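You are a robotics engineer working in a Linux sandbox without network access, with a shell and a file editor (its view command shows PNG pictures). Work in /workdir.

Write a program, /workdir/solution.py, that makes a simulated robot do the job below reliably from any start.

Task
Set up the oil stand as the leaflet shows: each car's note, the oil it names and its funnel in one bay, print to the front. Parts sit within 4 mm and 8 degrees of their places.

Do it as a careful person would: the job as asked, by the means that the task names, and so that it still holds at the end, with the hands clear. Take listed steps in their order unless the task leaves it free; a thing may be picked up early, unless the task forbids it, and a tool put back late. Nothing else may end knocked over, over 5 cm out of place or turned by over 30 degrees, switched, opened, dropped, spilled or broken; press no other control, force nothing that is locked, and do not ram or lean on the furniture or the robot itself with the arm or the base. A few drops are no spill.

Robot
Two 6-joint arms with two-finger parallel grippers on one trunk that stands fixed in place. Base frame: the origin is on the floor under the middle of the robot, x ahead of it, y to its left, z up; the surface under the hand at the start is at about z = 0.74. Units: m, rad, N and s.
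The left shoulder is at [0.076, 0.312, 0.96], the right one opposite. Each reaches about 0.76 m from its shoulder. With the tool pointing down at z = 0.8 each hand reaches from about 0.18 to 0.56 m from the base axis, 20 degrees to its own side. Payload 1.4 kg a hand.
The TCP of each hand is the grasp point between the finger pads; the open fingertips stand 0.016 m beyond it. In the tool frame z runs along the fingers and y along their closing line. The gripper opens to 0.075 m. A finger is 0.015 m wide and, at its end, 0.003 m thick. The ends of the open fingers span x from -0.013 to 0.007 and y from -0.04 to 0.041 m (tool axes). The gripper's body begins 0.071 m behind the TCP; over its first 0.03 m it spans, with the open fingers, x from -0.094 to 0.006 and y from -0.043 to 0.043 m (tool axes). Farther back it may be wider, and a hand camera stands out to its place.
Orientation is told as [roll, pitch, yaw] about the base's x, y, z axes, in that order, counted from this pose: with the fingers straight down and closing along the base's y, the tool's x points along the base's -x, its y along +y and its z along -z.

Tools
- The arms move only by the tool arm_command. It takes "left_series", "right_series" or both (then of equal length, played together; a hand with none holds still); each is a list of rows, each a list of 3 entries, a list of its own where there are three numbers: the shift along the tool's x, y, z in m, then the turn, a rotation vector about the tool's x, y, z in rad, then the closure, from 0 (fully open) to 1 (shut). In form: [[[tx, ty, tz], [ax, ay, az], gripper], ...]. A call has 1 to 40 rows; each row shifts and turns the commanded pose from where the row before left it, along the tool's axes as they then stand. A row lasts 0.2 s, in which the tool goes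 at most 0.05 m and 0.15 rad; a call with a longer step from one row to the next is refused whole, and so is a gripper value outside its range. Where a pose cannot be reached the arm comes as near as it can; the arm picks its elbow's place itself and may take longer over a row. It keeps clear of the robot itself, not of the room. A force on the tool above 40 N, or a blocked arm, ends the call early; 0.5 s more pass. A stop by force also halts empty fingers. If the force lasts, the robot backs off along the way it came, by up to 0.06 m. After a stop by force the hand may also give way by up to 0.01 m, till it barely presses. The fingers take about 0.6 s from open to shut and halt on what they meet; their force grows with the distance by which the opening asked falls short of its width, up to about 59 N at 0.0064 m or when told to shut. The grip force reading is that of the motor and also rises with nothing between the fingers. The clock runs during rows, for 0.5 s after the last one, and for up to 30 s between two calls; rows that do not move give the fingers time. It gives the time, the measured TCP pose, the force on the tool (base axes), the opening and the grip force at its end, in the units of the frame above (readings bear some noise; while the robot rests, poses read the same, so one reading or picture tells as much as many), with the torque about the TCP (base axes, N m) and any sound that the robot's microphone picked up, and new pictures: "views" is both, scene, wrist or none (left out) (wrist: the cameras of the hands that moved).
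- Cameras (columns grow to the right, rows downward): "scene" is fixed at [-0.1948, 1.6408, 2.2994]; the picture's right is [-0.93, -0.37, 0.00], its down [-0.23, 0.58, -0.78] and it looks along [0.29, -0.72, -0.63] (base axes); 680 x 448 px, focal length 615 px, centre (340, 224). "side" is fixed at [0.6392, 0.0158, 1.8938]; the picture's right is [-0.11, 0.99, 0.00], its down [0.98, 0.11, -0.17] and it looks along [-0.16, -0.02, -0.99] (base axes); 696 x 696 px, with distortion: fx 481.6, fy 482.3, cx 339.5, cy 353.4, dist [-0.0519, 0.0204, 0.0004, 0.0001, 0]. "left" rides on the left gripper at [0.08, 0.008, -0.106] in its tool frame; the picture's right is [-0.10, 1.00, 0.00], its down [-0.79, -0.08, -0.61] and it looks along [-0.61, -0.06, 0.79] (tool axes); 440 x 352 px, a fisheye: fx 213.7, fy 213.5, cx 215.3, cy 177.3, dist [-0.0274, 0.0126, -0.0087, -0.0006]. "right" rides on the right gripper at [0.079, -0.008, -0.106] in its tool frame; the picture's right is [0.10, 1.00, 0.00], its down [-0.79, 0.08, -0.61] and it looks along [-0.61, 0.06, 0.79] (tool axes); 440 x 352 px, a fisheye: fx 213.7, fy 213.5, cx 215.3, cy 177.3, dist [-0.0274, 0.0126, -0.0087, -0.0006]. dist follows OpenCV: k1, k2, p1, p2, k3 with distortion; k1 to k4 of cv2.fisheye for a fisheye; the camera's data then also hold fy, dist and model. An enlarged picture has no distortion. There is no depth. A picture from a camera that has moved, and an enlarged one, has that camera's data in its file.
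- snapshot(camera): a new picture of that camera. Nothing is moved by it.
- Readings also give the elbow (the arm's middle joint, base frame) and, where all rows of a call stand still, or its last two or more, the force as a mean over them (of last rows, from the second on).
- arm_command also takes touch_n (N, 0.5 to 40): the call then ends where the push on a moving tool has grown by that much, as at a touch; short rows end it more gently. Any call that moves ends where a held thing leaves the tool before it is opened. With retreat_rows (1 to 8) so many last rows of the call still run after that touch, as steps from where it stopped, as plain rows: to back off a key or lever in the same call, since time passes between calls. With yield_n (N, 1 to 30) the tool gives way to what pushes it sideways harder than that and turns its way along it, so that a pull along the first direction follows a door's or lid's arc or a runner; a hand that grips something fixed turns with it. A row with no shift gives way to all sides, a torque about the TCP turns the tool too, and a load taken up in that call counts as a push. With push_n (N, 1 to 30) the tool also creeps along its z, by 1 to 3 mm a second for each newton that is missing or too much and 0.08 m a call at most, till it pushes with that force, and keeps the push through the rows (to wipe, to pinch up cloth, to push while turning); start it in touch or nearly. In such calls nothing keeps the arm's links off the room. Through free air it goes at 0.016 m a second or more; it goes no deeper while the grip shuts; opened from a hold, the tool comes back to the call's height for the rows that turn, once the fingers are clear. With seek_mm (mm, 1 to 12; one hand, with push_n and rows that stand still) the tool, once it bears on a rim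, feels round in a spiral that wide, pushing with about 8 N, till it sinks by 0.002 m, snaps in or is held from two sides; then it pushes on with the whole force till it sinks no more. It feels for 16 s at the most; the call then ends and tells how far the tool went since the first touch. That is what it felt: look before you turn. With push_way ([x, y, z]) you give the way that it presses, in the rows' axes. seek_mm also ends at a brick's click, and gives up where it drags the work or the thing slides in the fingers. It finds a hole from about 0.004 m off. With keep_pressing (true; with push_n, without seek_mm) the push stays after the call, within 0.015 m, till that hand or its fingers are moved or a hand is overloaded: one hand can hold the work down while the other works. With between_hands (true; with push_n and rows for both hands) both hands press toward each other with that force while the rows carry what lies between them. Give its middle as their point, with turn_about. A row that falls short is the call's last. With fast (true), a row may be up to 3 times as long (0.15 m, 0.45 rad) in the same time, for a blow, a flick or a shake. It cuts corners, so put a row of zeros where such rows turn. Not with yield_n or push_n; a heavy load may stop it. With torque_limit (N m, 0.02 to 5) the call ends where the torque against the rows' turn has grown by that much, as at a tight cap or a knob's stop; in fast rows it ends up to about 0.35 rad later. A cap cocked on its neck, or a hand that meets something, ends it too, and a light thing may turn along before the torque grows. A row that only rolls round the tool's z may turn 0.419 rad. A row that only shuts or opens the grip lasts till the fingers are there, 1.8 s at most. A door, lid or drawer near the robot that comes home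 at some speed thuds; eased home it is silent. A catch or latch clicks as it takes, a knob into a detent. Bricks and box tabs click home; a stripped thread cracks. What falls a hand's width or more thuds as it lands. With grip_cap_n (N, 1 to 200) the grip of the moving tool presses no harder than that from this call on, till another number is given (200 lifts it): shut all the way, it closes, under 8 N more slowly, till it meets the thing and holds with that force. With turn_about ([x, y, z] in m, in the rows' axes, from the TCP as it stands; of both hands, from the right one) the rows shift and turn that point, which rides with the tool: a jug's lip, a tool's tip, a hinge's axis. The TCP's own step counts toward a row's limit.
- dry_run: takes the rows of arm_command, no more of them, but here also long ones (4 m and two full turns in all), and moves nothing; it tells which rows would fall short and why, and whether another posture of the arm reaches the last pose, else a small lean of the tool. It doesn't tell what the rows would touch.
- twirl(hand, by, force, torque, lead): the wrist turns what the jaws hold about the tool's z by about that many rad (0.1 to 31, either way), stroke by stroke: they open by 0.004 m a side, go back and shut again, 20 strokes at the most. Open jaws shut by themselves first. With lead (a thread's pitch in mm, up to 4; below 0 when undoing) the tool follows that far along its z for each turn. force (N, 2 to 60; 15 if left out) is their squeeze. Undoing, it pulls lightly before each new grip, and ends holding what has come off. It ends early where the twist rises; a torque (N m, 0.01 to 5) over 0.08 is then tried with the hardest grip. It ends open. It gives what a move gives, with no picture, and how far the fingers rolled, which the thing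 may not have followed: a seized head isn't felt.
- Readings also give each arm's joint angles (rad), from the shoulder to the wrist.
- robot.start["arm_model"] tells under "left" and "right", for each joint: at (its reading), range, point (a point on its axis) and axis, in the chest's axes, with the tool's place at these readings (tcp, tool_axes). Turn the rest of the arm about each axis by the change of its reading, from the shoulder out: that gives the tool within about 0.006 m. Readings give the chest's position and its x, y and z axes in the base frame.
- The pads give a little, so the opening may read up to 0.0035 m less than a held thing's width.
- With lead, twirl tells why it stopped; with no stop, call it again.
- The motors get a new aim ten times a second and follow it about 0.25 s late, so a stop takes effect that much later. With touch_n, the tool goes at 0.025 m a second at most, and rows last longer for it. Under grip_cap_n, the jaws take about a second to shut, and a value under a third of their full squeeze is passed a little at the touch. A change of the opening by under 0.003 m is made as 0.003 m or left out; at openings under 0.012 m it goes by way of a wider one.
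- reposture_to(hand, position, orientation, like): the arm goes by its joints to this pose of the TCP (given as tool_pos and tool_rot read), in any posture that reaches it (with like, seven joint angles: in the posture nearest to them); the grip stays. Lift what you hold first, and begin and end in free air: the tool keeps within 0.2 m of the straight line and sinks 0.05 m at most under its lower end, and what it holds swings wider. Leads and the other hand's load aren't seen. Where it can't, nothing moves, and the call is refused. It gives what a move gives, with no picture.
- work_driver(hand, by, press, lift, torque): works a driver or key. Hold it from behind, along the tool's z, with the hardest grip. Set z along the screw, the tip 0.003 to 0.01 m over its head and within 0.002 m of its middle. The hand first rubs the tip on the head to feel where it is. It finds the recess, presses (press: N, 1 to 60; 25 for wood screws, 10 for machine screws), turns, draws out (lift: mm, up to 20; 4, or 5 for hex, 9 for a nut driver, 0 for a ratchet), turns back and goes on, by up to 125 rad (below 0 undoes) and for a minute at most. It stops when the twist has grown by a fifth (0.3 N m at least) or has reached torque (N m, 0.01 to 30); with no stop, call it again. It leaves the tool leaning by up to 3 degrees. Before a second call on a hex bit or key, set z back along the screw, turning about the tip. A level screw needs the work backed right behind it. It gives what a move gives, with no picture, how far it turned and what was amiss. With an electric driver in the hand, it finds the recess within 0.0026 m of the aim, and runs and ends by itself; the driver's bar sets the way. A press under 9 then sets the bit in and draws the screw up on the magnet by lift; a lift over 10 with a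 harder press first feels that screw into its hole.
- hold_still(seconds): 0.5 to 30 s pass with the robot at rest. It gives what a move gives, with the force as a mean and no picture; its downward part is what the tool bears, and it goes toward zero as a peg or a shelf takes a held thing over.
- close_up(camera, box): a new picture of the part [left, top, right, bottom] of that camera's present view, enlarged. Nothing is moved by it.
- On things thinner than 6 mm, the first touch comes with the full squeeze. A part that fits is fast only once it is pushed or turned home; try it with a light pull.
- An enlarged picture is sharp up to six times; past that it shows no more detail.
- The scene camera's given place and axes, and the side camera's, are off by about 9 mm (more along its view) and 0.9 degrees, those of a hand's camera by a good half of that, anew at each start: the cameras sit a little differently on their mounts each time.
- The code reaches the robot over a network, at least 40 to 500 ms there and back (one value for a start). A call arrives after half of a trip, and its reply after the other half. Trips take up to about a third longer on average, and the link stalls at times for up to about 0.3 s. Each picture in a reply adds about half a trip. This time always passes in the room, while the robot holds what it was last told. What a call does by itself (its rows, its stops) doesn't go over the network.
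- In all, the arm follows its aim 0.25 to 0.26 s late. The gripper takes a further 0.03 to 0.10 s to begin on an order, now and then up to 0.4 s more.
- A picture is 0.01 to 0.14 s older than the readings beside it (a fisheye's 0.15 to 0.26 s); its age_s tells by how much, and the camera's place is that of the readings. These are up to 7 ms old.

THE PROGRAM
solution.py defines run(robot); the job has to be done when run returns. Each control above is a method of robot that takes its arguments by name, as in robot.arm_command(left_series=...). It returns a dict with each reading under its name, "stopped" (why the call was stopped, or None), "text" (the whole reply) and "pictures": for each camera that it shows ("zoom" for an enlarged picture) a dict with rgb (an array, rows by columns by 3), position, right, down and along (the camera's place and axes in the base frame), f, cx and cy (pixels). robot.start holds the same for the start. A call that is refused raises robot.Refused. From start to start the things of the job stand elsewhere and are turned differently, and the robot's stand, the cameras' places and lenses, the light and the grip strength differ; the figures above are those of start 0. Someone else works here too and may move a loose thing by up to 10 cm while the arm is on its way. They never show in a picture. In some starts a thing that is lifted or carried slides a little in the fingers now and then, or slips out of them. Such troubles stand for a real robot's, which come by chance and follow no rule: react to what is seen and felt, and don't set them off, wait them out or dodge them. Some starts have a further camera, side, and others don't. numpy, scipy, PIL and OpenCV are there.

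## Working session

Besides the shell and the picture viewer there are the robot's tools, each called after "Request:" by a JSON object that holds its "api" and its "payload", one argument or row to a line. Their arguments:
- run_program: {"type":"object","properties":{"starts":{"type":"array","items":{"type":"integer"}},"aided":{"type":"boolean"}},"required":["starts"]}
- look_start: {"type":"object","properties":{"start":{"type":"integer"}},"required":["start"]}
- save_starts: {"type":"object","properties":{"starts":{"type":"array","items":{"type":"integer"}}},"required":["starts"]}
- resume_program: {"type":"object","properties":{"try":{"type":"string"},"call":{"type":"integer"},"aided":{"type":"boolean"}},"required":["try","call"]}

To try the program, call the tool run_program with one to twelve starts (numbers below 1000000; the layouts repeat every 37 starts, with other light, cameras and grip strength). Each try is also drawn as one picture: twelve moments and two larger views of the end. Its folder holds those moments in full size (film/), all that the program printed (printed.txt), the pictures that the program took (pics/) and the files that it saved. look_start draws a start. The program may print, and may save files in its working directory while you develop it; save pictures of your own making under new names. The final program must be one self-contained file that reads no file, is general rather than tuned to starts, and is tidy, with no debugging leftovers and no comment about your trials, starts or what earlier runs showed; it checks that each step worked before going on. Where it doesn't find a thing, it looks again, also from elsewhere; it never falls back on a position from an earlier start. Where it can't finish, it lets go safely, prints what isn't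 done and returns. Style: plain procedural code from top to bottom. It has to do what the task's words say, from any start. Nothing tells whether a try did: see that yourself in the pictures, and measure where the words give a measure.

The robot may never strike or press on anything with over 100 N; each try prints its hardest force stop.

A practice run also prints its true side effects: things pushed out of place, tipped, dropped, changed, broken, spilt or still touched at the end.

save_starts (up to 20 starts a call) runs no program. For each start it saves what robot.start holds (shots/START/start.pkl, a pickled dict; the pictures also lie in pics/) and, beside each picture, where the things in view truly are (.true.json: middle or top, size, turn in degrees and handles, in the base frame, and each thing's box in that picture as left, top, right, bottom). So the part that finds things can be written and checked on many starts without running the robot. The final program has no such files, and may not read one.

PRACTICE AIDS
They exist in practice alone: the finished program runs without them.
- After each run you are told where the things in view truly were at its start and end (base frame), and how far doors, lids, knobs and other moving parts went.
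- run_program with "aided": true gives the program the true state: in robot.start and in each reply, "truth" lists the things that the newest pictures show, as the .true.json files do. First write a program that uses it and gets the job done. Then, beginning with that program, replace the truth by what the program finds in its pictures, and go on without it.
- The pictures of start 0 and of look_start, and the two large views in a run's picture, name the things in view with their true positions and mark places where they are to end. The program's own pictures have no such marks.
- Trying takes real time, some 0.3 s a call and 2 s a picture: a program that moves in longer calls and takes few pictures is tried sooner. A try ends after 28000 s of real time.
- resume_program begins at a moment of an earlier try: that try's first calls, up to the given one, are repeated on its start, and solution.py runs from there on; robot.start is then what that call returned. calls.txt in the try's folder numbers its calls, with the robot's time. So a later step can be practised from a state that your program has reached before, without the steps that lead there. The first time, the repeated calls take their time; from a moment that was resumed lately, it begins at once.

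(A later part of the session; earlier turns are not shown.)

```bash
cd /workdir && cat p_grasp.py
```

```text
# ---------------------------------------------------------------- choosing grasps


def grasps(points, yaws, leans, pad, cost=0.0):
    """Tool poses, closing level, that put a point of the pads on one of the given points; and a cost for each."""
    points = vec(*points) * MM
    index, yaw, lean = dots(range(len(points)), np.radians(yaws), np.radians(leans)).T
    at = points[index.astype(int)]
    poses = shift(at) @ turn(Z, yaw) @ turn(Y, -lean) @ pose(DOWN) @ shift(-vec(*pad) * MM)
    return poses, cost + 0.4 * lean ** 2 + 400 * at[:, 1] ** 2


def side_grasps(walls, offsets, tip_height, leans):
    """Grasps that close along a thing's x, with the lowest corner of the fingertips at a height."""
    poses, costs = grasps([(x, y, tip_height) for x in walls for y in offsets], (-90, 90), leans, (1.2, 0, 16))
    return shift(0.0062 * np.abs(poses[:, 2, :1]) * Z) @ poses, costs


def edge_grasps(yaw):
    """Grasps of a note by two opposite edges, with the fingertips on the bench if it lies there on either face."""
    poses, costs = side_grasps((0,), (-12, 0, 12), 0, range(-30, 46, 5))
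    return np.concatenate([inv(turn(Z, yaw) @ rest) @ poses for rest in RESTS["note"]]), np.tile(costs, 2) + 0.5


def hooks():
    """Poses of the shut fingers in the rail's middle hole, and a cost for each."""
    tilt, yaw = np.radians(dots(range(0, 41, 10), range(0, 360, 15)).T)
    return shift(0.004 * Z) @ turn(Y, tilt) @ turn(Z, yaw) @ pose(DOWN) @ shift(-FINGER_TIP * Z), 2 * tilt ** 2


def leanings(hinge, *degrees):
    """Ways to let a thing go leaning toward the robot, about an edge at x = hinge; and a cost for each."""
    return shift(hinge * MM * X) @ turn(Y, -np.radians(degrees)) @ shift(-hinge * MM * X), 0.25 * np.arange(len(degrees)) ** 2


def handling(options, width, wide, release, force, settings=None, tipping=np.zeros((3, 3)), probes=(), by_tips=False):
    """A way to hold a thing: its width in the fingers, their opening on the way to it and on letting go, their
    force, and the poses in which it may be let go in its place (none: it is not lifted).
    It is tipped about a corner by some degrees and enters some way inward. A thing that would swing in the
    fingers is not rubbed into its place but tried at some probes beside. The very tips may have to hold it."""
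    return SimpleNamespace(grasps=options[0], costs=options[1], width=width * MM, wide=wide * MM, release=release * MM,
                           force=force, settings=settings, probes=vec(*probes) * MM, by_tips=by_tips,
                           tipping=vec(*tipping) * vec(MM, np.pi / 180, MM)[:, None])


ROLLS = np.radians(np.arange(-150, 181, 30))
SEAT_DEPTH = {"tray": 0.006, "rail": 0.017, "funnel": 0.088, "bottle": 0.018, "note": 0.0105}
SAFE_FALL = {"tray": 0.005, "rail": 0.0125, "funnel": 0.04, "bottle": 0.008, "note": 0.005}
INTO_HOLE = (turn(Z, ROLLS), 0.6 * np.abs(ROLLS)), np.zeros((3, 3)), (9 * X, 9 * Y, -9 * X, -9 * Y)
RIM_GRASPS = grasps([(0, 0, 140.5)], [*range(45, 136, 5), *range(225, 316, 5)], range(-75, 91, 5), (-2, 0, 4))
CARRYING = {
    "tray": handling(side_grasps((-23.5, 23.5), range(-40, 41, 10), 9, range(-30, 46, 5)), 2.5, 16, 6, 40,
                     leanings(-24.5, 0, 3, 6), ((-24.5, 102.5, 0), (-2.5, -6, 0), (4.5, -5.5, -2.5))),
    "rail": handling(side_grasps((0,), range(-60, 61, 10), 2.5, range(-30, 51, 5)), 40, 54, 50, 50, leanings(-7, 0, 4, 8, 12)),
    "funnel": handling(RIM_GRASPS, 56, 73, 66, 15, *INTO_HOLE),
    "bottle": handling(grasps([(0, 0, 137)], range(0, 360, 10), range(-16, 81, 8), (-0.5, 0, 7)), 30, 52, 42, 45, leanings(0, 0)),
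    "note": handling(side_grasps((0,), (0, -10, 10), 36, range(-30, 51, 5)), 2, 18, 8, 30,
                     leanings(0, 6.5), ((0, 34, 0), (-9, 0, 0), (0, -4, 3))),
}
# Further ways to hold a thing that has fallen: a funnel by its tab or its spout, a bottle by its body, a note by its edges.
ACROSS, NOT_INTO_PLACE = (-120, -90, -60, 60, 90, 120), (turn(Z, [0]), vec(np.inf))
PINCHING = handling(edge_grasps(np.pi / 2), 68, 75, 75, 14, NOT_INTO_PLACE, by_tips=True)
SALVAGING = {
    "funnel": [handling(grasps([(0, -5, 140.5)], [*range(-25, 26, 10), *range(155, 206, 10)], range(-80, 91, 10), (-2, 0, 4), 0.7),
                        66, 75, 75, 15, *INTO_HOLE),
               handling(grasps([(0, 0, 74)], range(0, 360, 20), ACROSS, (0, 0, 8)), 18, 36, 30, 20, NOT_INTO_PLACE)],
    "bottle": [handling(grasps([(0, 0, 137)], range(0, 360, 15), (-90, -75, -60, -45, 90), (-0.5, 0, 7)), 30, 52, 42, 45, leanings(0, 0)),
               *(handling(grasps(dots([0], [0], (45, 65, 85)), yaws, ACROSS, (0, 0, 7)), width, wide, width + 12, 30, NOT_INTO_PLACE)
                 for yaws, width, wide in (((0, 180), 58, 75), ((90, 270), 42, 62)))],
    "note": [PINCHING, handling(edge_grasps(0), 48, 62, 62, 14, NOT_INTO_PLACE, by_tips=True)],
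}
TWISTING, DRAGGING = handling(RIM_GRASPS, 56, 66, 64, 10), handling(hooks(), 0, 0, 0, 10)
STAND_OFF, LIFT, EXTRA_MOVE, HANDY = 0.045, 0.022, 3.0, vec(-0.17, 0, 0)


def sunk(thing, T):
    """How deep a thing at T may sit in the stand or in the rack."""
    return SEAT_DEPTH[thing.kind] * (lowest(thing, T) > 0.002 and abs(T[2, 2]) > 0.7)


def clear_height(thing, hold, T):
    """How far a thing is lifted from T."""
    return LIFT + sunk(thing, T) if hold.settings else 0.0


def reach_costs(arm, hold, T, height):
    """Postures at each grasp, backed off from it and lifted, and their cost by the joints' ranges."""
    tools, balls = T[..., None, :, :] @ hold.grasps, hand_balls(hold.width)
    balls = balls[ConvexHull(balls[:, :3]).vertices]
    ok = (tools[..., 2, :3] @ balls[:, :3].T - balls[:, 3]).min(-1) + tools[..., 2, 3] > -0.002
    q, slack, tools = np.zeros((3, *ok.shape, 6)), np.zeros((3, *ok.shape)), tools[ok]
    q[:, ok], slack[:, ok] = joints_for(arm, np.array([tools, tools @ shift(-STAND_OFF * Z), shift(height * Z) @ tools]))
    slack = slack.min(0)
    return q, np.where(slack > 0.035, 2.5 * np.exp(-np.maximum(slack, 0) / 0.12), np.inf)


def grasp_costs(job, thing, hold, T, taking=True):
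    """The cost of every grasp for taking or leaving a thing at T, for one hand after the other.

    It is infinite where there is no room, and high where the thing does not show on the way to it."""
    height, bodies, result = clear_height(thing, hold, T), scenery(job, thing), []
    loose, tight = hand_balls(hold.wide if taking else hold.release), hand_balls(hold.width)
    skin = apply(T, thing.form["skin"][::len(thing.form["skin"]) // 13])
    tips = loose[:, 2] > -0.025
    lifted = max(gaps(bodies, skin_balls(thing, shift(height * Z) @ T)).min(), 0.001) if height else FAR
    for arm in job.arms.values():
        q, costs = reach_costs(arm, hold, T, height)
        ok, least = np.flatnonzero(np.isfinite(costs)), np.full(len(costs), lifted)
        for way, own, give, others in ((1, loose[~tips], 0, [(T, thing.form["solids"])]), (2, tight[~tips], 0, []), (1, loose[tips], 0.002, [])):
            for t in (0, 1, 0.5):
                gap = room(arm, q[0, ok] * (1 - t) + q[way, ok] * t, bodies + others, own).min(1)
                least[ok] = np.minimum(least[ok], 4 * (gap + give) if give else gap)
                ok = ok[least[ok] > 0]
        if taking and len(ok):
            eyes = (tool_at(arm, q[1, ok]) @ arm.mount)[:, :3, 3]
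            costs[ok] += 5 * hidden_from(eyes, skin, bodies_of(job, thing)).mean(1) ** 3
        result.append(costs + np.where(least > 0, 2.5 * np.exp(-np.maximum(least, 0) / 0.005), np.inf))
    return np.concatenate(result)


def own_costs(job, thing, hold):
    """The cost of every grasp in itself, for one hand after the other. Grasps like those that went wrong cost more."""
    costs = {hand: hold.costs.copy() for hand in job.arms}
    for move in thing.setbacks:
        far, angle = apart(move.grasp, hold.grasps)
        costs[move.arm.hand] += np.exp(-(far / 0.02) ** 2 - (angle / 0.3) ** 2)
    return np.concatenate(list(costs.values()))


def new_move(job, thing, ways, k, target, cost):
    hold, arm, grasp = [(hold, arm, grasp) for hold in ways for arm in job.arms.values() for grasp in hold.grasps][k]
    return SimpleNamespace(thing=thing, hold=hold, arm=arm, grasp=grasp, origin=thing.T, target=target, cost=cost, unseen=False)


def setting_costs(job, thing, hold):
    """For every grasp, the cost of setting a thing into its place, and the pose in which it is let go.

    A note that is held by its side edges gets there by way of the other hand."""
    poses = thing.goal @ hold.settings[0]
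    if hold is PINCHING:
        return np.full(2 * len(hold.grasps), EXTRA_MOVE), poses.repeat(2 * len(hold.grasps), 0)
    costs = np.array([grasp_costs(job, thing, hold, T, False) for T in poses]) + hold.settings[1][:, None]
    return costs.min(0), poses[costs.argmin(0)]


def are_free(job, thing, poses, margin):
    """Which of these poses on the bench have room for the thing."""
    skin = skin_balls(thing, poses)[:, ::3]
    return on_bench(skin, 0.75 * margin).all(1) & (gaps(scenery(job, thing)[1:], skin).min(1) > margin)


def free_stops(job, thing):
    """Poses in which a thing can be set down for a while, the handiest first.

    They are its free slots if it is a note, and spots on the bench, where it rests as usual or as it now does."""
    stops = np.zeros((0, 4, 4))
    if thing.kind == "note":
        notes = [(t.T, t.form["solids"]) for t in job.things.values() if t.kind == "note" and t is not thing]
        stops = np.array([T @ U for T in seats_for(job, thing) for U in ABOUT_FACE if gaps(notes, skin_balls(thing, T)).min() > 0.005])
    spots = bench_grid(0.045)
    spots = spots[(spots[:, 0] < 0.12) & (spots[:, 1] > -0.3)]
    spots = spots[np.argsort(np.linalg.norm(spots - HANDY, axis=1))]
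    rests = thing.rests[np.unique([0, (thing.rests[:, 2, :3] @ thing.T[2, :3]).argmax()])]
    rests = shift(-middle_of(thing, rests) * (1, 1, 0)) @ rests
    poses = (shift(spots)[:, None, None] @ turn(Z, np.arange(0, 2 * np.pi, np.pi / 6))[:, None] @ rests).reshape(-1, 4, 4)
    return np.concatenate([stops.reshape(-1, 4, 4), poses[are_free(job, thing, poses, 0.02)]])


def resting_place(job, arm, hold, origin, tried):
    """Where the held thing can be put down as it now sits in the fingers: where it came from, or else near by."""
    thing, hand = arm.held, list(job.arms).index(arm.hand)
    as_held = SimpleNamespace(**{**vars(hold), "grasps": inv(thing.in_hand)[None]})
    poses = np.concatenate([[origin], free_stops(job, thing)])[int(not can_rest(job, thing, origin)):]
    costs = reach_costs(arm, as_held, poses, LIFT)[1][:, 0] + 5 * apart(poses, origin)[0] + sum(apart(poses, T)[0] < 0.05 for T in tried)
    return next((T for T in poses[np.argsort(costs)[:40]] if grasp_costs(job, thing, as_held, T, False)[hand] < 2), poses[costs.argmin()])


def cheapest_chain(here, via, there, own):
    """From the costs of all grasps here, at each stop, there and in themselves: the cost of the cheapest way
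    by one to four stops, its first grasp, and its stops."""
    onward, choices = there + own, []
    for _ in range(4):
        from_stop = via + onward
        by_stop = own + via + EXTRA_MOVE + from_stop.min(1)[:, None]
        choices.append((by_stop.argmin(0), from_stop.argmin(1), onward < there + own))
        onward = np.minimum(there + own, by_stop.min(0))
    total = here + by_stop.min(0)
    k, chain = total.argmin(), []
    for stop_for, grasp_at, goes_on in choices[::-1]:
        chain.append(stop_for[k])
        k = grasp_at[chain[-1]]
        if not goes_on[k]:
            break
    return total.min(), total.argmin(), chain


def plan_carry(job, thing, later=None, shunned=()):
    """The next move of a thing on its way to its place. Its cost is infinite where there is no way.

    If no grasp serves for the whole way, it goes by way of stops. With `later`, the job as it
    will stand at the thing's turn, it is only brought to a stop from which it can go on then.
    Stops near the shunned points cost more."""
    def costs_at(scene, T):
        return np.concatenate([grasp_costs(scene, thing, hold, T) for hold in ways])

    ways = [CARRYING[thing.kind], *(SALVAGING.get(thing.kind, []) if thing.fallen else [])]
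    here, own = costs_at(job, thing.T), np.concatenate([own_costs(job, thing, hold) for hold in ways])
    there, settings = (np.concatenate(column) for column in zip(*[setting_costs(later or job, thing, hold) for hold in ways]))
    direct = here + own + there + (np.inf if later else 0)
    stops = free_stops(job, thing)[:700000 // len(own)] if direct.min() > EXTRA_MOVE + 1 else []
    if len(stops):
        via = np.hstack([reach_costs(arm, hold, stops, LIFT)[1] for hold in ways for arm in job.arms.values()])
        via += 1.5 * np.linalg.norm(middle_of(thing, stops)[:, :2] - HANDY[:2], axis=1)[:, None]
        via += sum(2 * (np.linalg.norm((middle_of(thing, stops) - point)[:, :2], axis=1, keepdims=True) < 0.13) for point in shunned)
        unchecked = np.ones(len(stops), bool)
        for tries in range(80):
            cost, k, chain = cheapest_chain(here, via + 0.04 * tries * unchecked[:, None], there, own)
            if cost >= direct.min():
                break
            if not unchecked[chain].any():
                return new_move(job, thing, ways, k, stops[chain[0]], cost)
            for stop in np.intersect1d(chain, np.flatnonzero(unchecked)):
                for scene in filter(None, (job, later)):
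                    via[stop] = np.maximum(via[stop], costs_at(scene, stops[stop]))
            unchecked[chain] = False
    k = direct.argmin()
    return new_move(job, thing, ways, k, settings[k], direct[k])


def poses_in_air(job, arm):
    """Poses between the arms at which the held thing can be held up, and a cost for each."""
    middles = HANDY + (0, job.trunk[1, 3], 0.2) + RANDOM.normal(size=(6000, 3)) * 0.04
    poses = pose(Rotation.random(6000, RANDOM).as_matrix(), middles)
    q, slack = joints_for(arm, poses @ inv(arm.held.in_hand))
    poses, q = poses[slack > 0.25], q[slack > 0.25]
    free = room(arm, q, scenery(job, arm.held), own_balls(arm)).min(1) > 0.025
    return poses, np.where(free, 0.1 * np.abs(q - arm.q).sum(1), np.inf)


def plan_passing(job, giver):
    """The move by which the other hand takes a held note by its faces. It starts from a pose in the air."""
    thing, taker, hold = giver.held, other_arm(job, giver), CARRYING["note"]
    onward, settings = setting_costs(job, thing, hold)
    onward = onward + own_costs(job, thing, hold) + np.repeat([np.inf if arm is giver else 0 for arm in job.arms.values()], len(hold.grasps))
    poses, costs = poses_in_air(job, giver)
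    q = joints_for(giver, poses @ inv(thing.in_hand))[0]
    costs += (np.tile(reach_costs(taker, hold, poses, 0)[1], 2) + onward).min(1)
    moves = []
    for i in np.argsort(costs)[:16]:
        giving = SimpleNamespace(name="arm", T=np.eye(4), form={"solids": as_solids(arm_balls(giver, q[i], hand_balls(giver.width)) + (0, 0, 0, 0.01))})
        total = costs[i] + onward + grasp_costs(SimpleNamespace(**{**vars(job), "things": {**job.things, "arm": giving}}), thing, hold, poses[i])
        moves.append(new_move(job, thing, [hold], total.argmin(), settings[total.argmin()], total.min()))
        moves[-1].origin = poses[i]
    return min(moves, key=lambda move: move.cost)


def plan_slide(job, thing, hold, path, rest):
    """The move that slides a thing along a path of poses as far as pays, given the cost of the rest from each."""
    costs = np.maximum.accumulate([grasp_costs(job, thing, hold, T) for T in path])
    costs = (costs + own_costs(job, thing, hold) + np.array(rest)[:, None])[1:]
    i, k = np.unravel_index(costs.argmin(), costs.shape)
    return new_move(job, thing, [hold], k, path[i + 1], costs[i, k])


def plan_twist(job, funnel):
    """The move that turns a funnel in its hole, as far toward its proper turn as one grasp allows."""
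    angle = rotvec(inv(funnel.goal) @ funnel.T)[2]
    angles = np.linspace(angle, 0, 2 + int(abs(angle) / 0.25))
    path = np.concatenate([[funnel.T], funnel.goal @ turn(Z, angles[1:])])
    return plan_slide(job, funnel, TWISTING, path, 3 * np.sqrt(np.abs(angles)))


def plan_drag(job, rail):
    """The move that draws the rail over the bench, away from the robot, to where it can be gripped."""
    hold, moves = CARRYING["rail"], []
    onward = own_costs(job, rail, hold) + setting_costs(job, rail, hold)[0]
    for way in (X, unit(X + Y), unit(X - Y)):
        path = shift(np.arange(0, 0.1, 0.012)[:, None] * way) @ rail.T
        free = np.minimum.accumulate(np.r_[True, are_free(job, rail, path[1:], 0.004)])
        rest = [(grasp_costs(job, rail, hold, T) + onward).min() if ok else np.inf for T, ok in zip(path, free)]
        moves.append(plan_slide(job, rail, DRAGGING, path, rest))
    return min(moves, key=lambda move: move.cost)


def foresee(job, count):
    """The job as it will stand when so many parts are set."""
    things = [SimpleNamespace(**{**vars(t), "T": t.goal}) if i < count else t for i, t in enumerate(job.things.values())]
    return SimpleNamespace(**{**vars(job), "things": {t.name: t for t in things}})


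def plan_clearing(job, part):
    """The move that takes a bottle aside which would be in this part's way or hard to get at after it, or None."""
    def taking(scene, thing):
        return grasp_costs(scene, thing, CARRYING[thing.kind], thing.T)

    def effort(left_out):
        scene = SimpleNamespace(**{**vars(job), "things": {n: t for n, t in job.things.items() if n not in left_out}})
        here, there = taking(scene, part), setting_costs(scene, part, CARRYING[part.kind])[0]
        return min((here + there).min(), here.min() + there.min() + EXTRA_MOVE * (1 if part.kind in UPRIGHT else 3), 20)

    names = list(job.things)
    now = names.index(part.name)
    bottles = [t for t in list(job.things.values())[now + 1:] if t.kind == "bottle" and t.goal is not None]
    aside = []
    for bottle in bottles:
        before, after, last = (taking(foresee(job, count), bottle).min() for count in (now, now + 1, names.index(bottle.name)))
        if last > 1.2 and after > before + 0.3:
            aside.append(bottle)
    if bottles and effort([]) > effort([t.name for t in bottles]) + 0.9:
        aside += sorted(bottles, key=lambda bottle: -effort([t.name for t in bottles if t is not bottle]))[:1]
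    moves = (plan_carry(job, bottle, foresee(job, names.index(bottle.name)), [middle_of(part, part.T)]) for bottle in aside)
    return next((move for move in moves if np.isfinite(move.cost) and apart(move.origin, move.target)[0] > 0.04), None)


def hangs(thing):
    """Whether a thing is a funnel that hangs in its own hole, however it is turned."""
    return thing.kind == "funnel" and np.linalg.norm(apply(inv(thing.goal) @ thing.T, 0.087 * Z[None]) - 0.087 * Z) < 0.007


def next_move(job, part):
    if hangs(part):
        return plan_twist(job, part)
    move = plan_clearing(job, part) or plan_carry(job, part)
    if move.thing.kind == "rail" and move.cost > EXTRA_MOVE and not in_stand(part, part.T):
        drag = plan_drag(job, part)
        return drag if drag.cost + 0.5 < move.cost else move
    return move
```

```bash
cd /workdir && cat p_plan.py && cat p_find.py
```

```text
# ---------------------------------------------------------------- room and routes

FAR = 0.03
JOINT_WEIGHTS = vec(1, 1, 0.8, 0.5, 0.4, 0.3)
SURROUNDINGS = neighbours() + [(np.eye(4), STAND["solids"])]
CROSSBEAM = np.array([solid(25, 0, 798, 862, 141, 420), solid(-50, 0, 862, 1800, 45, 45, 45)])
UNSEEN = np.eye(4), np.array([solid(0, 0, 0, 150, 300, 450)])
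LINK_BALLS = {2: vec(*[(0, 0, z, 52) for z in range(0, 220, 40)]) * MM,
              3: vec((0, -18, 0, 42), (0, 18, 0, 42), (0, 0, -35, 36)) * MM,
              4: vec(*[(x, 0, 0, 38) for x in (-42, -14, 14, 42)]) * MM}


def gaps(bodies, balls):
    """How far each ball (middle, radius) is from the nearest body, up to FAR."""
    flat = balls.reshape(-1, 4)
    gap = np.full(len(flat), FAR)
    for T, solids in bodies:
        p, reach = apply(inv(T), flat[:, :3]), flat[:, 3] + FAR
        near = np.arange(len(flat))
        for i in (2, 0, 1):
            low, high = (solids[:, i] - solids[:, 3 + i]).min(), (solids[:, i] + solids[:, 3 + i]).max()
            near = near[np.abs(p[near, i] - (low + high) / 2) < (high - low) / 2 + reach[near]]
        dx, dy, dz = np.moveaxis(np.abs(p[near, None] - solids[:, :3]) - solids[:, 3:6] + solids[:, 6:] * (1, 1, 0), -1, 0)
        across = corner_gap(dx, dy) - solids[:, 6]
        gap[near] = np.minimum(gap[near], corner_gap(across, dz).min(1) - flat[near, 3])
    return gap.reshape(balls.shape[:-1])


def corner_gap(a, b):
    return np.hypot(np.maximum(a, 0), np.maximum(b, 0)) + np.minimum(np.maximum(a, b), 0)


def carried(T, balls):
    points = apply(T, balls[:, :3])
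    return np.concatenate([points, np.broadcast_to(balls[:, 3:], points.shape[:-1] + (1,))], -1)


def skin_balls(thing, T=np.eye(4)):
    return np.insert(apply(T, thing.form["skin"]), 3, 0.0, axis=-1)


def arm_balls(arm, q, own):
    """The balls of the arm's links, the forearm's first, and then those given in the tool's frame."""
    frames = arm.bias @ base_of(arm.model) @ np.array(joint_frames(arm.hand, q + arm.model[6:12]))
    return np.concatenate([carried(frames[k], balls) for k, balls in LINK_BALLS.items()]
                          + [carried(frames[6] @ step(arm.model[12:]), own)], -2)


def own_balls(arm):
    balls = hand_balls(arm.width)
    return np.vstack([balls, skin_balls(arm.held, arm.held.in_hand)]) if arm.held else balls


def room(arm, q, bodies, own):
    """The arm's clearances in each posture: from each of the bodies, and of the hand from its own forearm."""
    balls = arm_balls(arm, q, own)
    fore, hand = balls[..., None, :len(LINK_BALLS[2]), :], balls[..., np.flatnonzero(np.hypot(own[:, 0], own[:, 1]) > 0.055) - len(own), None, :]
    to_self = np.linalg.norm(fore[..., :3] - hand[..., :3], axis=-1) - fore[..., 3] - hand[..., 3] + 0.02
    return np.stack([gaps([body], balls).min(-1) for body in bodies] + [to_self.min((-1, -2), initial=FAR)], -1)


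def bodies_of(job, *left_out):
    names = [t.name for t in left_out if t]
    return [(t.T, t.form["solids"]) for t in job.things.values() if t.T is not None and t.name not in names]


def trunk_pose(job):
    """The robot's base frame. The fingertips' readings tell it best."""
    offsets = [seen[:3, 3] - forward(arm.hand, q)[:3, 3] for arm in job.arms.values() for q, seen, _ in arm.sightings[:8]]
    return shift(np.mean(offsets, 0) if offsets else -AHEAD)


def scenery(job, *left_out):
    return SURROUNDINGS + [(job.trunk, CROSSBEAM)] + bodies_of(job, *left_out)


def other_arm(job, arm):
    return next(other for other in job.arms.values() if other is not arm)


def as_solids(balls):
    return balls[:, (0, 1, 2, 3, 3, 3, 3)]


def arm_body(arm, margin=0.0, sinking=0.0):
    """An arm as a body, with a margin all round and room to sink."""
    balls = arm_balls(arm, arm.q, hand_balls(arm.width))
    return np.eye(4), as_solids(balls[balls[:, 3] > 0.011] + (0, 0, 0, margin)) + sinking / 2 * vec(0, 0, -1, 0, 0, 1, 0)


def obstacles(job, arm, sinking=0.0):
    return scenery(job, arm.held) + [arm_body(other_arm(job, arm), 0.03, sinking)] + ([UNSEEN] if job.searching else [])


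def between(a, b, grain=0.025):
    return np.linspace(a, b, 2 + int(np.abs(b - a).max() / grain))


def route(job, arm, goal):
    """Postures up to the goal, to each of which the arm can go straight by its joints, or None.

    The shortest chain through random postures is checked; a spot that is not free makes all ways near it dearer."""
    bodies, own = obstacles(job, arm), own_balls(arm)
    ends = np.array([arm.q, goal])
    end_tools, end_room = tool_at(arm, ends), room(arm, ends, bodies, own)
    up = arm.held.in_hand[:3, 2] if arm.held and arm.held.kind in UPRIGHT else None

    def free(q):
        tools = tool_at(arm, q)
        far, angle = apart(tools[:, None, None], end_tools[:, None])
        needed = np.minimum(end_room + 0.3 * far, 0) + 0.7 * np.maximum(end_room, 0) - 0.001 + 0.06 * far + 0.006 * angle
        ok = (room(arm, q, bodies, own) > np.minimum(needed.min(1), 0.02)).all(1)
        return ok if up is None else ok & (tools[:, 2, :3] @ up > min(0.85, (end_tools[:, 2, :3] @ up).min() - 0.1))

    if free(between(*ends)).all():
        return [goal]
    for count, scatter in ((400, 1.0), (1500, 1.3), (2500, 1.8)):
        away = [shift(d * way) @ T for T in end_tools for d in (0.02, 0.04, 0.07, 0.11)
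                for way in (Z, -T[:3, 2], unit(Z - T[:3, 2]), unit(Z - 2 * X))]
        line = tool_at(arm, ends[0] + np.clip(RANDOM.uniform(-0.3, 1.3, (count, 1)), 0, 1) * (ends[1] - ends[0]))
        noise = RANDOM.normal(size=(count, 6)) * vec(0.07, 0.07, 0.06, 0.25, 0.25, 0.35) * RANDOM.uniform(0.2, scatter, (count, 1))
        tools = pose(spin(noise[:, 3:])[:, :3, :3] @ line[:, :3, :3], line[:, :3, 3] + noise[:, :3] + (-0.02, 0, 0.08))
        q, slack = joints_for(arm, np.concatenate([away, tools]))
        nodes = np.vstack([ends, q[slack > 0.05][free(q[slack > 0.05])][:400]])
        length = np.linalg.norm((nodes[:, None] - nodes) * JOINT_WEIGHTS, axis=-1)
        cost, checked = length + 0.12, np.zeros(length.shape, bool)
        for _ in range(count // 8):
            before = dijkstra(cost, indices=1, return_predecessors=True)[1]
            if before[0] < 0:
                break
            chain = [0]
            while chain[-1] != 1:
                chain.append(before[chain[-1]])
            for i, j in zip(chain, chain[1:]):
                q = between(nodes[i], nodes[j])
                bad = [] if checked[i, j] else q[~free(q)]
                checked[i, j] = checked[j, i] = True
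                if len(bad):
                    far = np.linalg.norm((nodes - bad[len(bad) // 2]) * JOINT_WEIGHTS, axis=1)
                    cost += 0.15 * np.exp((length - far - far[:, None]) / 0.03) * ~checked
                    cost[i, j] = cost[j, i] = 0
                    break
            else:
                return list(nodes[chain[1:]])
    return None


def in_view(pic, cameras, points):
    """For cameras like the picture's at these poses: how well each point would show, from 0 to 1."""
    v = apply(inv(cameras), points)
    inner = cv2.erode(pic.free, np.ones((15, 15), np.uint8), borderValue=0)
    return sample(inner, to_pixels(pic, v)) * np.minimum(0.2 / np.linalg.norm(v, axis=-1), 1)


def hidden_from(eyes, points, bodies):
    """For each eye, which of the points the bodies hide from it."""
    return blocked(np.tile(points, (len(eyes), 1)), np.repeat(eyes, len(points), 0), bodies).reshape(len(eyes), len(points))


def viewpoints(job, arm, points, screens, earlier, toward):
    """Postures, the best first, that show the points and the stand, and from other sides than earlier pictures.

    The points may be wanted from the side that they look toward."""
    eyes = points[RANDOM.integers(len(points), size=8000)] + RANDOM.normal(size=(8000, 3)) * (0.13, 0.13, 0)
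    eyes[:, 2] = RANDOM.uniform(0.15, 0.42, 8000)
    facing = spin(RANDOM.normal(size=(8000, 3)) * (0.5, 0.5, 0)) @ turn(Z, RANDOM.uniform(-np.pi, np.pi, 8000))
    q, slack = joints_for(arm, shift(eyes) @ facing @ pose(DOWN) @ shift(-arm.mount[:3, 3]))
    q = q[slack > 0.12]
    cameras = tool_at(arm, q) @ arm.mount
    ways = unit(cameras[:, None, :3, 3] - points)
    worth = in_view(arm.pic, cameras, points) * np.clip(2 * ways[..., 2], 0, 1) * np.exp(2 * ways @ toward)
    for pic in earlier:
        alike = np.exp(3 * ((ways * unit(pic.T[:3, 3] - points)).sum(-1) - 1))
        worth *= 1 - (0.3 + 0.7 * alike) * in_view(pic, pic.T, points)
    score = worth.mean(1) * (0.15 + (in_view(arm.pic, cameras, STAND["marks"][::4, :3]) > 0).mean(1) ** 2)
    for seen in arm.sightings[-8:]:
        score *= 1 - 0.5 * np.exp(-((q - seen[0]) ** 2).sum(1) / 0.7)
    score *= np.exp(-0.06 * np.abs(q - arm.q).sum(1))
    best = np.argsort(-score)[:600]
    bodies = obstacles(job, arm, 0.11 if other_arm(job, arm).held else 0)
    best = best[room(arm, q[best], bodies, own_balls(arm)).min(1) > 0.025][:80]
    shown = (worth[best] * ~hidden_from(cameras[best, :3, 3], points, screens)).sum(1) / (worth[best].sum(1) + 1e-9)
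    return q[best[np.argsort(-score[best] * shown ** 2)]]


# ---------------------------------------------------------------- finding things

UPRIGHT = ("tray", "rail", "bottle")
SURE, CLEAR = 0.35, 0.45
LYING_FUNNEL = shift(vec(0, 0.1, 0.0044)) @ turn(X, np.pi / 2 - 0.165) @ turn(Z, np.pi)
RACK_SLOTS = shift(dots((-42, 0, 42), [0], [4]) * MM)
ABOUT_FACE = turn(Z, (0, np.pi))

# The ways in which a thing can rest on the bench, the usual one first.
RESTS = {
    "funnel": LYING_FUNNEL @ turn(Z, np.radians(range(0, 360, 15))),
    "bottle": np.concatenate([[np.eye(4)], shift(0.021 * Z) @ turn(Y, np.pi / 2) @ ABOUT_FACE,
                              shift(0.029 * Z) @ turn(X, np.pi / 2) @ ABOUT_FACE]),
    "note": shift(vec(-24, 0, 1) * MM) @ turn(Y, np.pi / 2) @ ABOUT_FACE,
}


def new_things():
    """The parts in the leaflet's order with their places, and then the other loose things."""
    def thing(name, form, place=None, bay=None):
        kind, goal = name.split()[-1], None if place is None else shift(vec(*place) * MM)
        return SimpleNamespace(name=name, kind=kind, bay=bay, form=form, goal=goal, rests=RESTS.get(kind, np.eye(4)[None]),
                               T=None, in_hand=None, fallen=False, done=False, setbacks=[])
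    things = [thing("drip tray", tray_shape(), (RAIL_X, 0, PLATE)), thing("funnel rail", rail_shape(), (RAIL_X, 0, POST_TOP))]
    things += [thing(f"{c} funnel", funnel_shape(c), (RAIL_X, y, 33), c) for c, y in BAY.items()]
    things += [thing(f"{body} bottle", bottle_shape(body, c), (POCKET_X, y, PLATE), c)
               for body, (c, y) in zip(("grey", "blue", "green"), BAY.items())]
    things += [thing(f"{c} note", note_shape(c.replace("orange", "vivid")), (SLOT_X, y, PLATE), c) for c, y in BAY.items()]
    things += [thing("note rack", rack_shape()), thing("red bottle", bottle_shape("red", "red"), bay="orange")]
    return {t.name: t for t in things}


def on_bench(points, margin=0.0):
    x, y = points[..., 0], points[..., 1]
    inside = np.minimum.reduce([x + 0.285, 0.325 - y, (0.46 + x - y) * 0.707, y + 0.42, 0.4 - x])
    return (inside > margin) & ((x < 0.2 - margin) | (np.abs(y + 0.01) > 0.21 + margin))


def bench_grid(pitch, height=0.0):
    points = dots(np.arange(-0.28, 0.33, pitch), np.arange(-0.42, 0.33, pitch), [height])
    return points[on_bench(points)]


def middle_of(thing, T):
    return apply(T, thing.form["skin"].mean(0)[None])[..., 0, :]


def lowest(thing, T):
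    return apply(T, thing.form["skin"])[:, 2].min()


def fitted(job, thing, pics, T, spread, about):
    """A thing's fit near T with its match, which tells how well edges and colours agree."""
    others = scenery(job, thing)
    if len(pics) > 3 and (thing.fallen or thing.kind == "note"):
        pics = sorted(pics, key=lambda pic: -likeness([pic], thing.form["marks"], T[None], others[1:])[0])[:3]
    found = fit(pics, thing.form, T, spread, about, others)
    colours = likeness(pics, thing.form["marks"], found.T[None], others[1:], 0.5)[0]
    found.match = found.met * min(found.count / 30, 1) * np.clip(colours / 0.6, 0, 1)
    return found


def refine(job, thing, pics, T, slide=0.004, swing=0.06):
    """Fit a thing that rests on something level."""
    return fitted(job, thing, pics, T, vec(slide, slide, 1e-4, 1e-3, 1e-3, swing), shift(middle_of(thing, T)))


def search(job, thing, pics):
    """The best fit of a thing that rests on the bench in its usual way."""
    tints, rest, spots, fits = thing.form["marks"], thing.rests[0], bench_grid(0.008), []
    spots = spots[gaps(scenery(job, thing)[1:], np.insert(spots + 0.005 * Z, 3, 0, axis=1)) > 0]
    core = tints[np.argsort(np.linalg.norm(apply(rest, tints[:, :3])[:, :2], axis=1) + (tints[:, 4] < 0))[:8]]
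    near = spots[np.argsort(-likeness(pics, core, shift(spots) @ rest))[:220]]
    poses = (shift(near)[:, None] @ turn(Z, np.arange(0, 2 * np.pi, np.pi / 15)) @ rest).reshape(-1, 4, 4)
    score = likeness(pics, tints[::len(tints) // 40 + 1], poses)
    for _ in range(3):
        T = poses[score.argmax()]
        score[np.linalg.norm(middle_of(thing, poses) - middle_of(thing, T), axis=1) < 0.03] = -1
        T = home_in(pics, tints, T, vec(0.007, 0.007, 0, 0, 0, 0.2), shift(middle_of(thing, T)), 120)
        fits.append(refine(job, thing, pics, T, 0.006, 0.3))
        if fits[-1].match > 0.45:
            break
    best = max(fits, key=lambda found: found.match)
    if thing.kind == "bottle":
        best = max((refine(job, thing, pics, best.T @ turn(Z, k * np.pi / 3), 0.004, 0.4) for k in range(6)),
                   key=lambda found: found.met + 0.03 * np.clip(print_votes(job, thing, pics, found.T), -2, 2))
    return best


def likely_poses(job, thing, pics):
    """Poses of any slant near the thing's last place, the best first, that rest on something and agree with the colours seen."""
    tints, hull = thing.form["marks"], thing.form["skin"][ConvexHull(thing.form["skin"]).vertices[::2]]
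    pitch, size, count, bodies = 0.005, vec(72, 72, 40).astype(int), 20000, scenery(job, thing)
    corner = middle_of(thing, thing.T) * (1, 1, 0) - pitch * size * (0.5, 0.5, 0) + 0.001 * Z
    spots = corner + pitch * dots(*map(range, size))
    alike = [apply(t.T, t.form["skin"]) for t in job.things.values() if t.bay and t.bay == thing.bay and t is not thing and t.T is not None]
    tones, layer = np.unique(tints[:, 3], return_inverse=True)
    votes = evidence([blot(pic, alike) for pic in pics], spots.reshape(-1, size[2], 3), tones, bodies[1:])
    filled = gaps(bodies, np.insert(spots, 3, 0, axis=1)).reshape(size) < 0
    ledges = ~filled & np.insert(filled[..., :-1], 0, True, axis=2)
    volume = np.concatenate([votes.reshape(-1, *size), [0.5 * np.exp(-(distance_transform_edt(~ledges) / 3) ** 2)]])
    volume = np.pad(volume, ((0, 0), (1, 1), (1, 1), (1, 1)))

    def lookup(layers, points):
        return volume[(layers, *np.moveaxis(np.clip(np.rint((points - corner) / pitch + 1).astype(int), 0, size + 1), -1, 0))]

    mark = RANDOM.choice(np.flatnonzero(tints[:, 4] > 0), count)
    picks = np.array([RANDOM.choice(len(spots), count, p=odds / odds.sum()) for odds in np.exp(12 * votes).reshape(len(tones), -1)])
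    rests = np.where(RANDOM.random((count, 1, 1)) < 0.3, np.eye(4), thing.rests[RANDOM.integers(len(thing.rests), size=count)])
    slants = spin(RANDOM.normal(size=(count, 3)) * RANDOM.uniform(0, 0.5, (count, 1))) @ pose(rests[:, :3, :3])
    poses = shift(spots[picks[layer[mark], range(count)]]) @ turn(Z, RANDOM.uniform(0, 2 * np.pi, count)) @ slants @ shift(-tints[mark, :3])
    middle = shift(hull.mean(0))
    scale = np.repeat((1, 2 / np.linalg.norm(hull - hull.mean(0), axis=1).max()), 3)
    for width, tries, keep in ((0, 1, 400), (8, 30, 200), (6, 30, 120), (5, 30, 80), (4, 30, 80), (3, 30, 80), (2, 30, 80)):
        noise = RANDOM.normal(size=(len(poses), tries, 6)) * np.linspace(0, width * MM, tries)[:, None] * scale
        trials = poses[:, None] @ middle @ step(noise) @ inv(middle)
        trials[..., 2, 3] = np.maximum(trials[..., 2, 3], -(trials[..., 2, :3] @ hull.T).min(-1))
        score = lookup(layer, apply(trials, tints[:, :3])) @ tints[:, 4] + lookup(-1, apply(trials, hull)).max(-1)
        best = np.argsort(-score.max(1))[:keep]
        poses = trials[best, score[best].argmax(1)]
    return poses


def can_rest(job, thing, T):
    """Whether a thing at T has something close under it, and is for the most part not inside of anything."""
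    below, here, above = gaps(scenery(job, thing), skin_balls(thing, shift(vec(-0.005, 0, 0.012)[:, None] * Z) @ T))
    return ((below < 0) & (above > 0)).any() and (here < -0.002).mean() < 0.35


def search_fallen(job, thing, pics):
    """The best fit of a thing that has come to rest anyhow, near its last place."""
    poses, fits, skin = likely_poses(job, thing, pics), [], thing.form["skin"][::5]
    while len(poses) and len(fits) < 12:
        T = poses[0]
        poses = poses[np.linalg.norm(apply(poses - T, skin), axis=-1).max(1) > 0.012]
        for U in T @ turn(Z, np.arange(4 if thing.kind == "bottle" and len(fits) < 8 else 1) * np.pi / 2):
            for _ in range(2):
                found = fitted(job, thing, pics, U, vec(0.005, 0.005, 0.005, 0.2, 0.2, 0.2), shift(middle_of(thing, U)))
                U = found.T
            found.match *= 1 if can_rest(job, thing, U) else 0.3
            fits.append(found)
    return max(fits, key=lambda found: found.match * found.count ** 0.3)


def shown_tone(job, thing, pic, points, tone):
    """The tone at those of a thing's points that show in a picture."""
    uv = project(pic, points)[None]
    shown = (sample(pic.free, uv)[0] > 0) & ~blocked(points, pic.T[:3, 3], scenery(job, thing), 0.003)
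    return tone_of(pic, sample(pic.rgb, uv)[0, shown], np.array(tone))


def print_votes(job, thing, pics, T):
    """Evidence that a thing's print is where the pose T has it (above zero) or on its other side."""
    patch, votes = thing.form["print"], 0.0
    for pic in pics:
        for sign, face in ((1, T), (-1, T @ turn(Z, np.pi))):
            facing = -unit(pic.T[:3, 3] - apply(face, patch).mean(0)) @ face[:3, 0]
            bare = shown_tone(job, thing, pic, apply(face, patch), thing.form["marks"][0, 3])
            if facing > 0.25 and len(bare) > 12:
                votes += sign * facing * len(bare) / len(patch) * np.clip(1 - 2.5 * np.median(bare), -1, 1)
    return votes


def survey(job):
    """Pictures of the whole bench, taken by both hands."""
    pics, points = [], bench_grid(0.05, 0.03)
    for arm in job.arms.values():
        rise(job, arm)
    for arm in job.arms.values():
        park(job, other_arm(job, arm))
        pics.append(find_stand(job, arm))
        for _ in range(5):
            pics += look_at(job, arm, points[points[:, 1] * SIDE[arm.hand] > -0.12], pics)
    for pic in pics:
        place_picture(job.arms[pic.hand], pic, best_tool(job.arms[pic.hand], pic))
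    return pics


def turned_to_tab(funnel, pics, T):
    """A funnel's pose, turned about its axis to where its colour shows beyond its rim; and how clearly it does."""
    cones = [apply(T, np.vstack([hoop(*section, 4) for section in pair]) * MM) for pair in zip(FUNNEL, FUNNEL[1:])]
    poses = T @ turn(Z, np.radians(np.arange(0, 360, 1.5)))
    points, weights, score = apply(poses, TAB), np.where(np.abs(TAB[:, 0]) < 0.006, 1 / 15, -1 / 20), 0
    for pic in pics:
        uv, view = project(pic, points), pic.T[:3, 3] - points.mean((0, 1))
        tone = np.clip(tone_of(pic, sample(pic.rgb, uv), funnel.form["marks"][0, 3]), 0, 1)
        size = min(0.2 * abs(view @ T[:3, 2]) / (view @ view), 1)
        score += size * (tone * sample(blot(pic, cones, 1).free, uv)) @ weights
    score = sum(np.roll(score, k) for k in range(-3, 4)) / 7 * (points[:, :, 2].min(1) > 0)
    return poses[score.argmax()], score.max()


def in_stand(thing, T):
    return np.all(np.abs(middle_of(thing, T)[:2]) < (0.085, 0.135))


def first_good(thing, fits):
    """The best of some fits, which are tried until one is good. The first has the benefit of the doubt."""
    best, merit = None, -1
    for found in fits:
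        score = found.met ** 2 * found.match * (1.5 if best is None else 1)
        if score > merit:
            best, merit = found, score
        if best.met > 0.75 and best.match > SURE or thing.kind == "note" and best.met > 0.5 and best.count > 30 and best.match > 0:
            break
    return best


def slot_fit(job, note, pics):
    """The fit of a note that stands in its own slot, where it leans one way or the other."""
    spread = vec(0.0008, 0.001, 0.0008, 0.008, 0.015, 0.008)
    return max((fitted(job, note, pics, note.goal @ turn(Y, lean), spread, note.goal) for lean in (-0.1, 0.1)),
               key=lambda found: found.match * found.met)


def measure(job, thing, pics, T):
    """Fit a thing that is at rest near T."""
    about, spread, others = shift(middle_of(thing, T)), vec(0.004, 0.004, 1e-4, 1e-3, 1e-3, 0.06), scenery(job, thing)[1:]
    if thing.fallen or in_stand(thing, T):
        spread = vec(0.003, 0.003, 0.003, 0.04, 0.04, 0.06)
    guesses = (home_in(pics, thing.form["marks"], T, k * spread, about, others=others) if k else T for k in (0, 1, 4))
    found = first_good(thing, (fitted(job, thing, pics, guess, spread, about) for guess in guesses))
    if thing.kind == "note" and in_stand(thing, found.T) and apart(found.T, thing.goal)[1] < 0.5:
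        seated = slot_fit(job, thing, pics)
        return seated if seated.met > 0.8 * found.met and seated.match > 0.7 * found.match else found
    return found


def fits_in_hand(job, thing, pics, tool, hold):
    """Fits of a held thing: first as it sat in the fingers, then as if it had slid down or turned in them."""
    def pinched(found):
        pads = carried(tool, dots([0], [0], np.linspace(-0.02, FINGER_TIP, 13), [0.004]))
        found.match *= gaps([(found.T, thing.form["solids"])], pads).min() < 0
        return found

    if hold.by_tips:
        tips, spread = tool @ shift(FINGER_TIP * Z), vec(0.002, 0.0004, 0.002, 0.02, 0.08, 0.02)
        poses = tips @ turn(Y, np.linspace(-0.3, 0.3, 5)) @ inv(tips) @ thing.T
        yield max((pinched(fitted(job, thing, pics, T, spread, tips)) for T in poses),
                  key=lambda found: found.match - 0.15 * apart(found.T, thing.T)[1])
        return
    yield fitted(job, thing, pics, thing.T, vec(0.0015, 0.0004, 0.0015, 0.015, 0.04, 0.015), tool)
    spread, others = vec(0.004, 0.0006, 0.004, 0.02, 0.07, 0.02), scenery(job, thing)[1:]
    loose = spread * vec(1, 1, 1, 3.5, 1, 3.5) if thing.kind in ("bottle", "funnel") else spread
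    for drop, widening in ((0, 0), (0.004, 1), (0.008, 3), (0.012, 1), (0.02, 1))[:3 if thing.kind == "note" else 5]:
        about, T = shift(-drop * Z) @ [tool, thing.T]
        T = home_in(pics, thing.form["marks"], T, widening * spread, about, others=others) if widening else T
        yield pinched(fitted(job, thing, pics, fitted(job, thing, pics, T, loose, about).T, loose, about))


def seats_for(job, thing):
    """The places that are made for a thing."""
    slots = job.things["note rack"].T @ RACK_SLOTS if thing.kind == "note" else []
    return [] if thing.goal is None else [thing.goal, *slots]


def seat_fits(job, thing, pics):
    fits = [refine(job, thing, pics, T, 0.002, 0.02) for T in seats_for(job, thing)]
    return fits + [slot_fit(job, thing, pics)] if thing.kind == "note" else fits


def righted(job, note, pics, T):
    """Of the four poses in which a note fills the room that it has at T, the one whose print is seen best.

    Where that does not tell, it is the one that is turned the least from the last."""
    middle = shift(0.024 * Z)
    poses = T @ middle @ spin(np.pi * np.eye(4)[:, :3]) @ inv(middle)
    fits = [fitted(job, note, pics, U, vec(0.002, 0.003, 0.003, 0.02, 0.02, 0.02), U @ middle) for U in poses]
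    return max(fits, key=lambda found: (found.met - 0.3) * found.count - 2 * apart(found.T, note.T)[1]).T


def facing(job, thing, pics, T):
    """A pose like T in which the thing's tab or print is on the side where it shows; and how clearly it does.

    Of the two like poses of a thing that has neither, it is the one nearer to its pose in the stand."""
    if thing.kind == "funnel":
        return turned_to_tab(thing, pics, T)
    if thing.kind == "note" and thing.fallen:
        T = righted(job, thing, pics, T)
        return T, abs(print_votes(job, thing, pics, T)) + 0.15
    if "print" in thing.form:
        votes = print_votes(job, thing, pics, T)
        return (T @ turn(Z, np.pi), -votes) if votes < -0.2 else (T, votes)
    return T @ turn(Z, np.pi * (T[0, 0] < 0)), 1.0


def has_stayed(thing, T):
    return thing.T is not None and np.linalg.norm(middle_of(thing, T) - middle_of(thing, thing.T)) < 0.004


def best_fit(job, thing, pics, anyhow):
    """A thing's fit where it was, or else at a usual rest or, if that is asked for, lying anyhow."""
    fits = [] if thing.T is None else [measure(job, thing, pics, thing.T)]
    if fits and fits[0].match > SURE and (has_stayed(thing, fits[0].T) or not anyhow):
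        return fits[0]
    fits += seat_fits(job, thing, pics) + ([] if thing.kind == "note" else [search(job, thing, pics)])
    best = max(fits, key=lambda found: found.match * (1.3 if has_stayed(thing, found.T) else 1))
    if anyhow and thing.T is not None and len(pics) > 1:
        found = search_fallen(job, thing, pics)
        if found.match > best.match * (1.5 if has_stayed(thing, best.T) else 1.05):
            best, thing.fallen = found, thing.fallen or found.match > SURE
    return best


def find(job, thing, pics):
    """Find a thing in these pictures and, as long as that is not sure, in new ones from other sides."""
    pics = list(pics)
    for looks in range(9):
        found = best_fit(job, thing, pics, thing.fallen or looks > 2)
        note("find", thing, found)
        job.searching, toward = found.match < SURE - 0.01 * looks, 0 * Z
        if found.match > SURE / 2:
            points, stayed = apply(found.T, thing.form["skin"][::5]), has_stayed(thing, found.T)
            views = (0 if stayed else 1) + (1 if thing.fallen else 0) - 0.15 * looks
            sure = not job.searching and sum(in_view(pic, pic.T, points).mean() for pic in pics) >= views
            T, clear = facing(job, thing, pics, found.T)
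            if thing.kind == "funnel":
                points, toward = apply(found.T, hoop(*disc(142, 38)) * MM), found.T[:3, 2]
            if sure and (clear > CLEAR - 0.05 * looks or stayed and thing.kind != "funnel" and not thing.fallen):
                T = measure(job, thing, pics, T).T if thing.kind == "funnel" or thing.fallen else T
                thing.T = T if thing.kind == "funnel" else shift(-min(lowest(thing, T), 0) * Z) @ T
                return
        else:
            points = bench_grid(0.04, 0.03)
            if thing.T is not None and looks < 6:
                points = points[np.argsort(np.linalg.norm(points - middle_of(thing, thing.T), axis=1))[:16 + 6 * looks]]
        side = points[:, 1].mean() - job.trunk[1, 3] + (0.1 if looks % 2 else -0.1)
        pics += look_at(job, job.arms["left" if side > 0 else "right"], points, pics, thing, toward)
    raise Setback(f"the {thing.name} is not to be found")


def find_all(job):
    pics, things = insist(survey, job), job.things
    loose = [t for kind in ("bottle", "funnel", "rack", "rail", "tray") for t in things.values() if t.kind == kind]
    for thing in loose:
        found = search(job, thing, pics)
        thing.T = facing(job, thing, pics, found.T)[0] if found.match > SURE / 2 else None
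    for thing in loose:
        if thing.T is not None or thing.name != "red bottle":
            find(job, thing, pics)
    for thing in things.values():
        if thing.kind == "note":
            found = max(seat_fits(job, thing, pics), key=lambda f: f.match)
            thing.T = facing(job, thing, pics, found.T)[0]
            if found.match < SURE / 3:
                find(job, thing, pics)
    job.pics = pics
```

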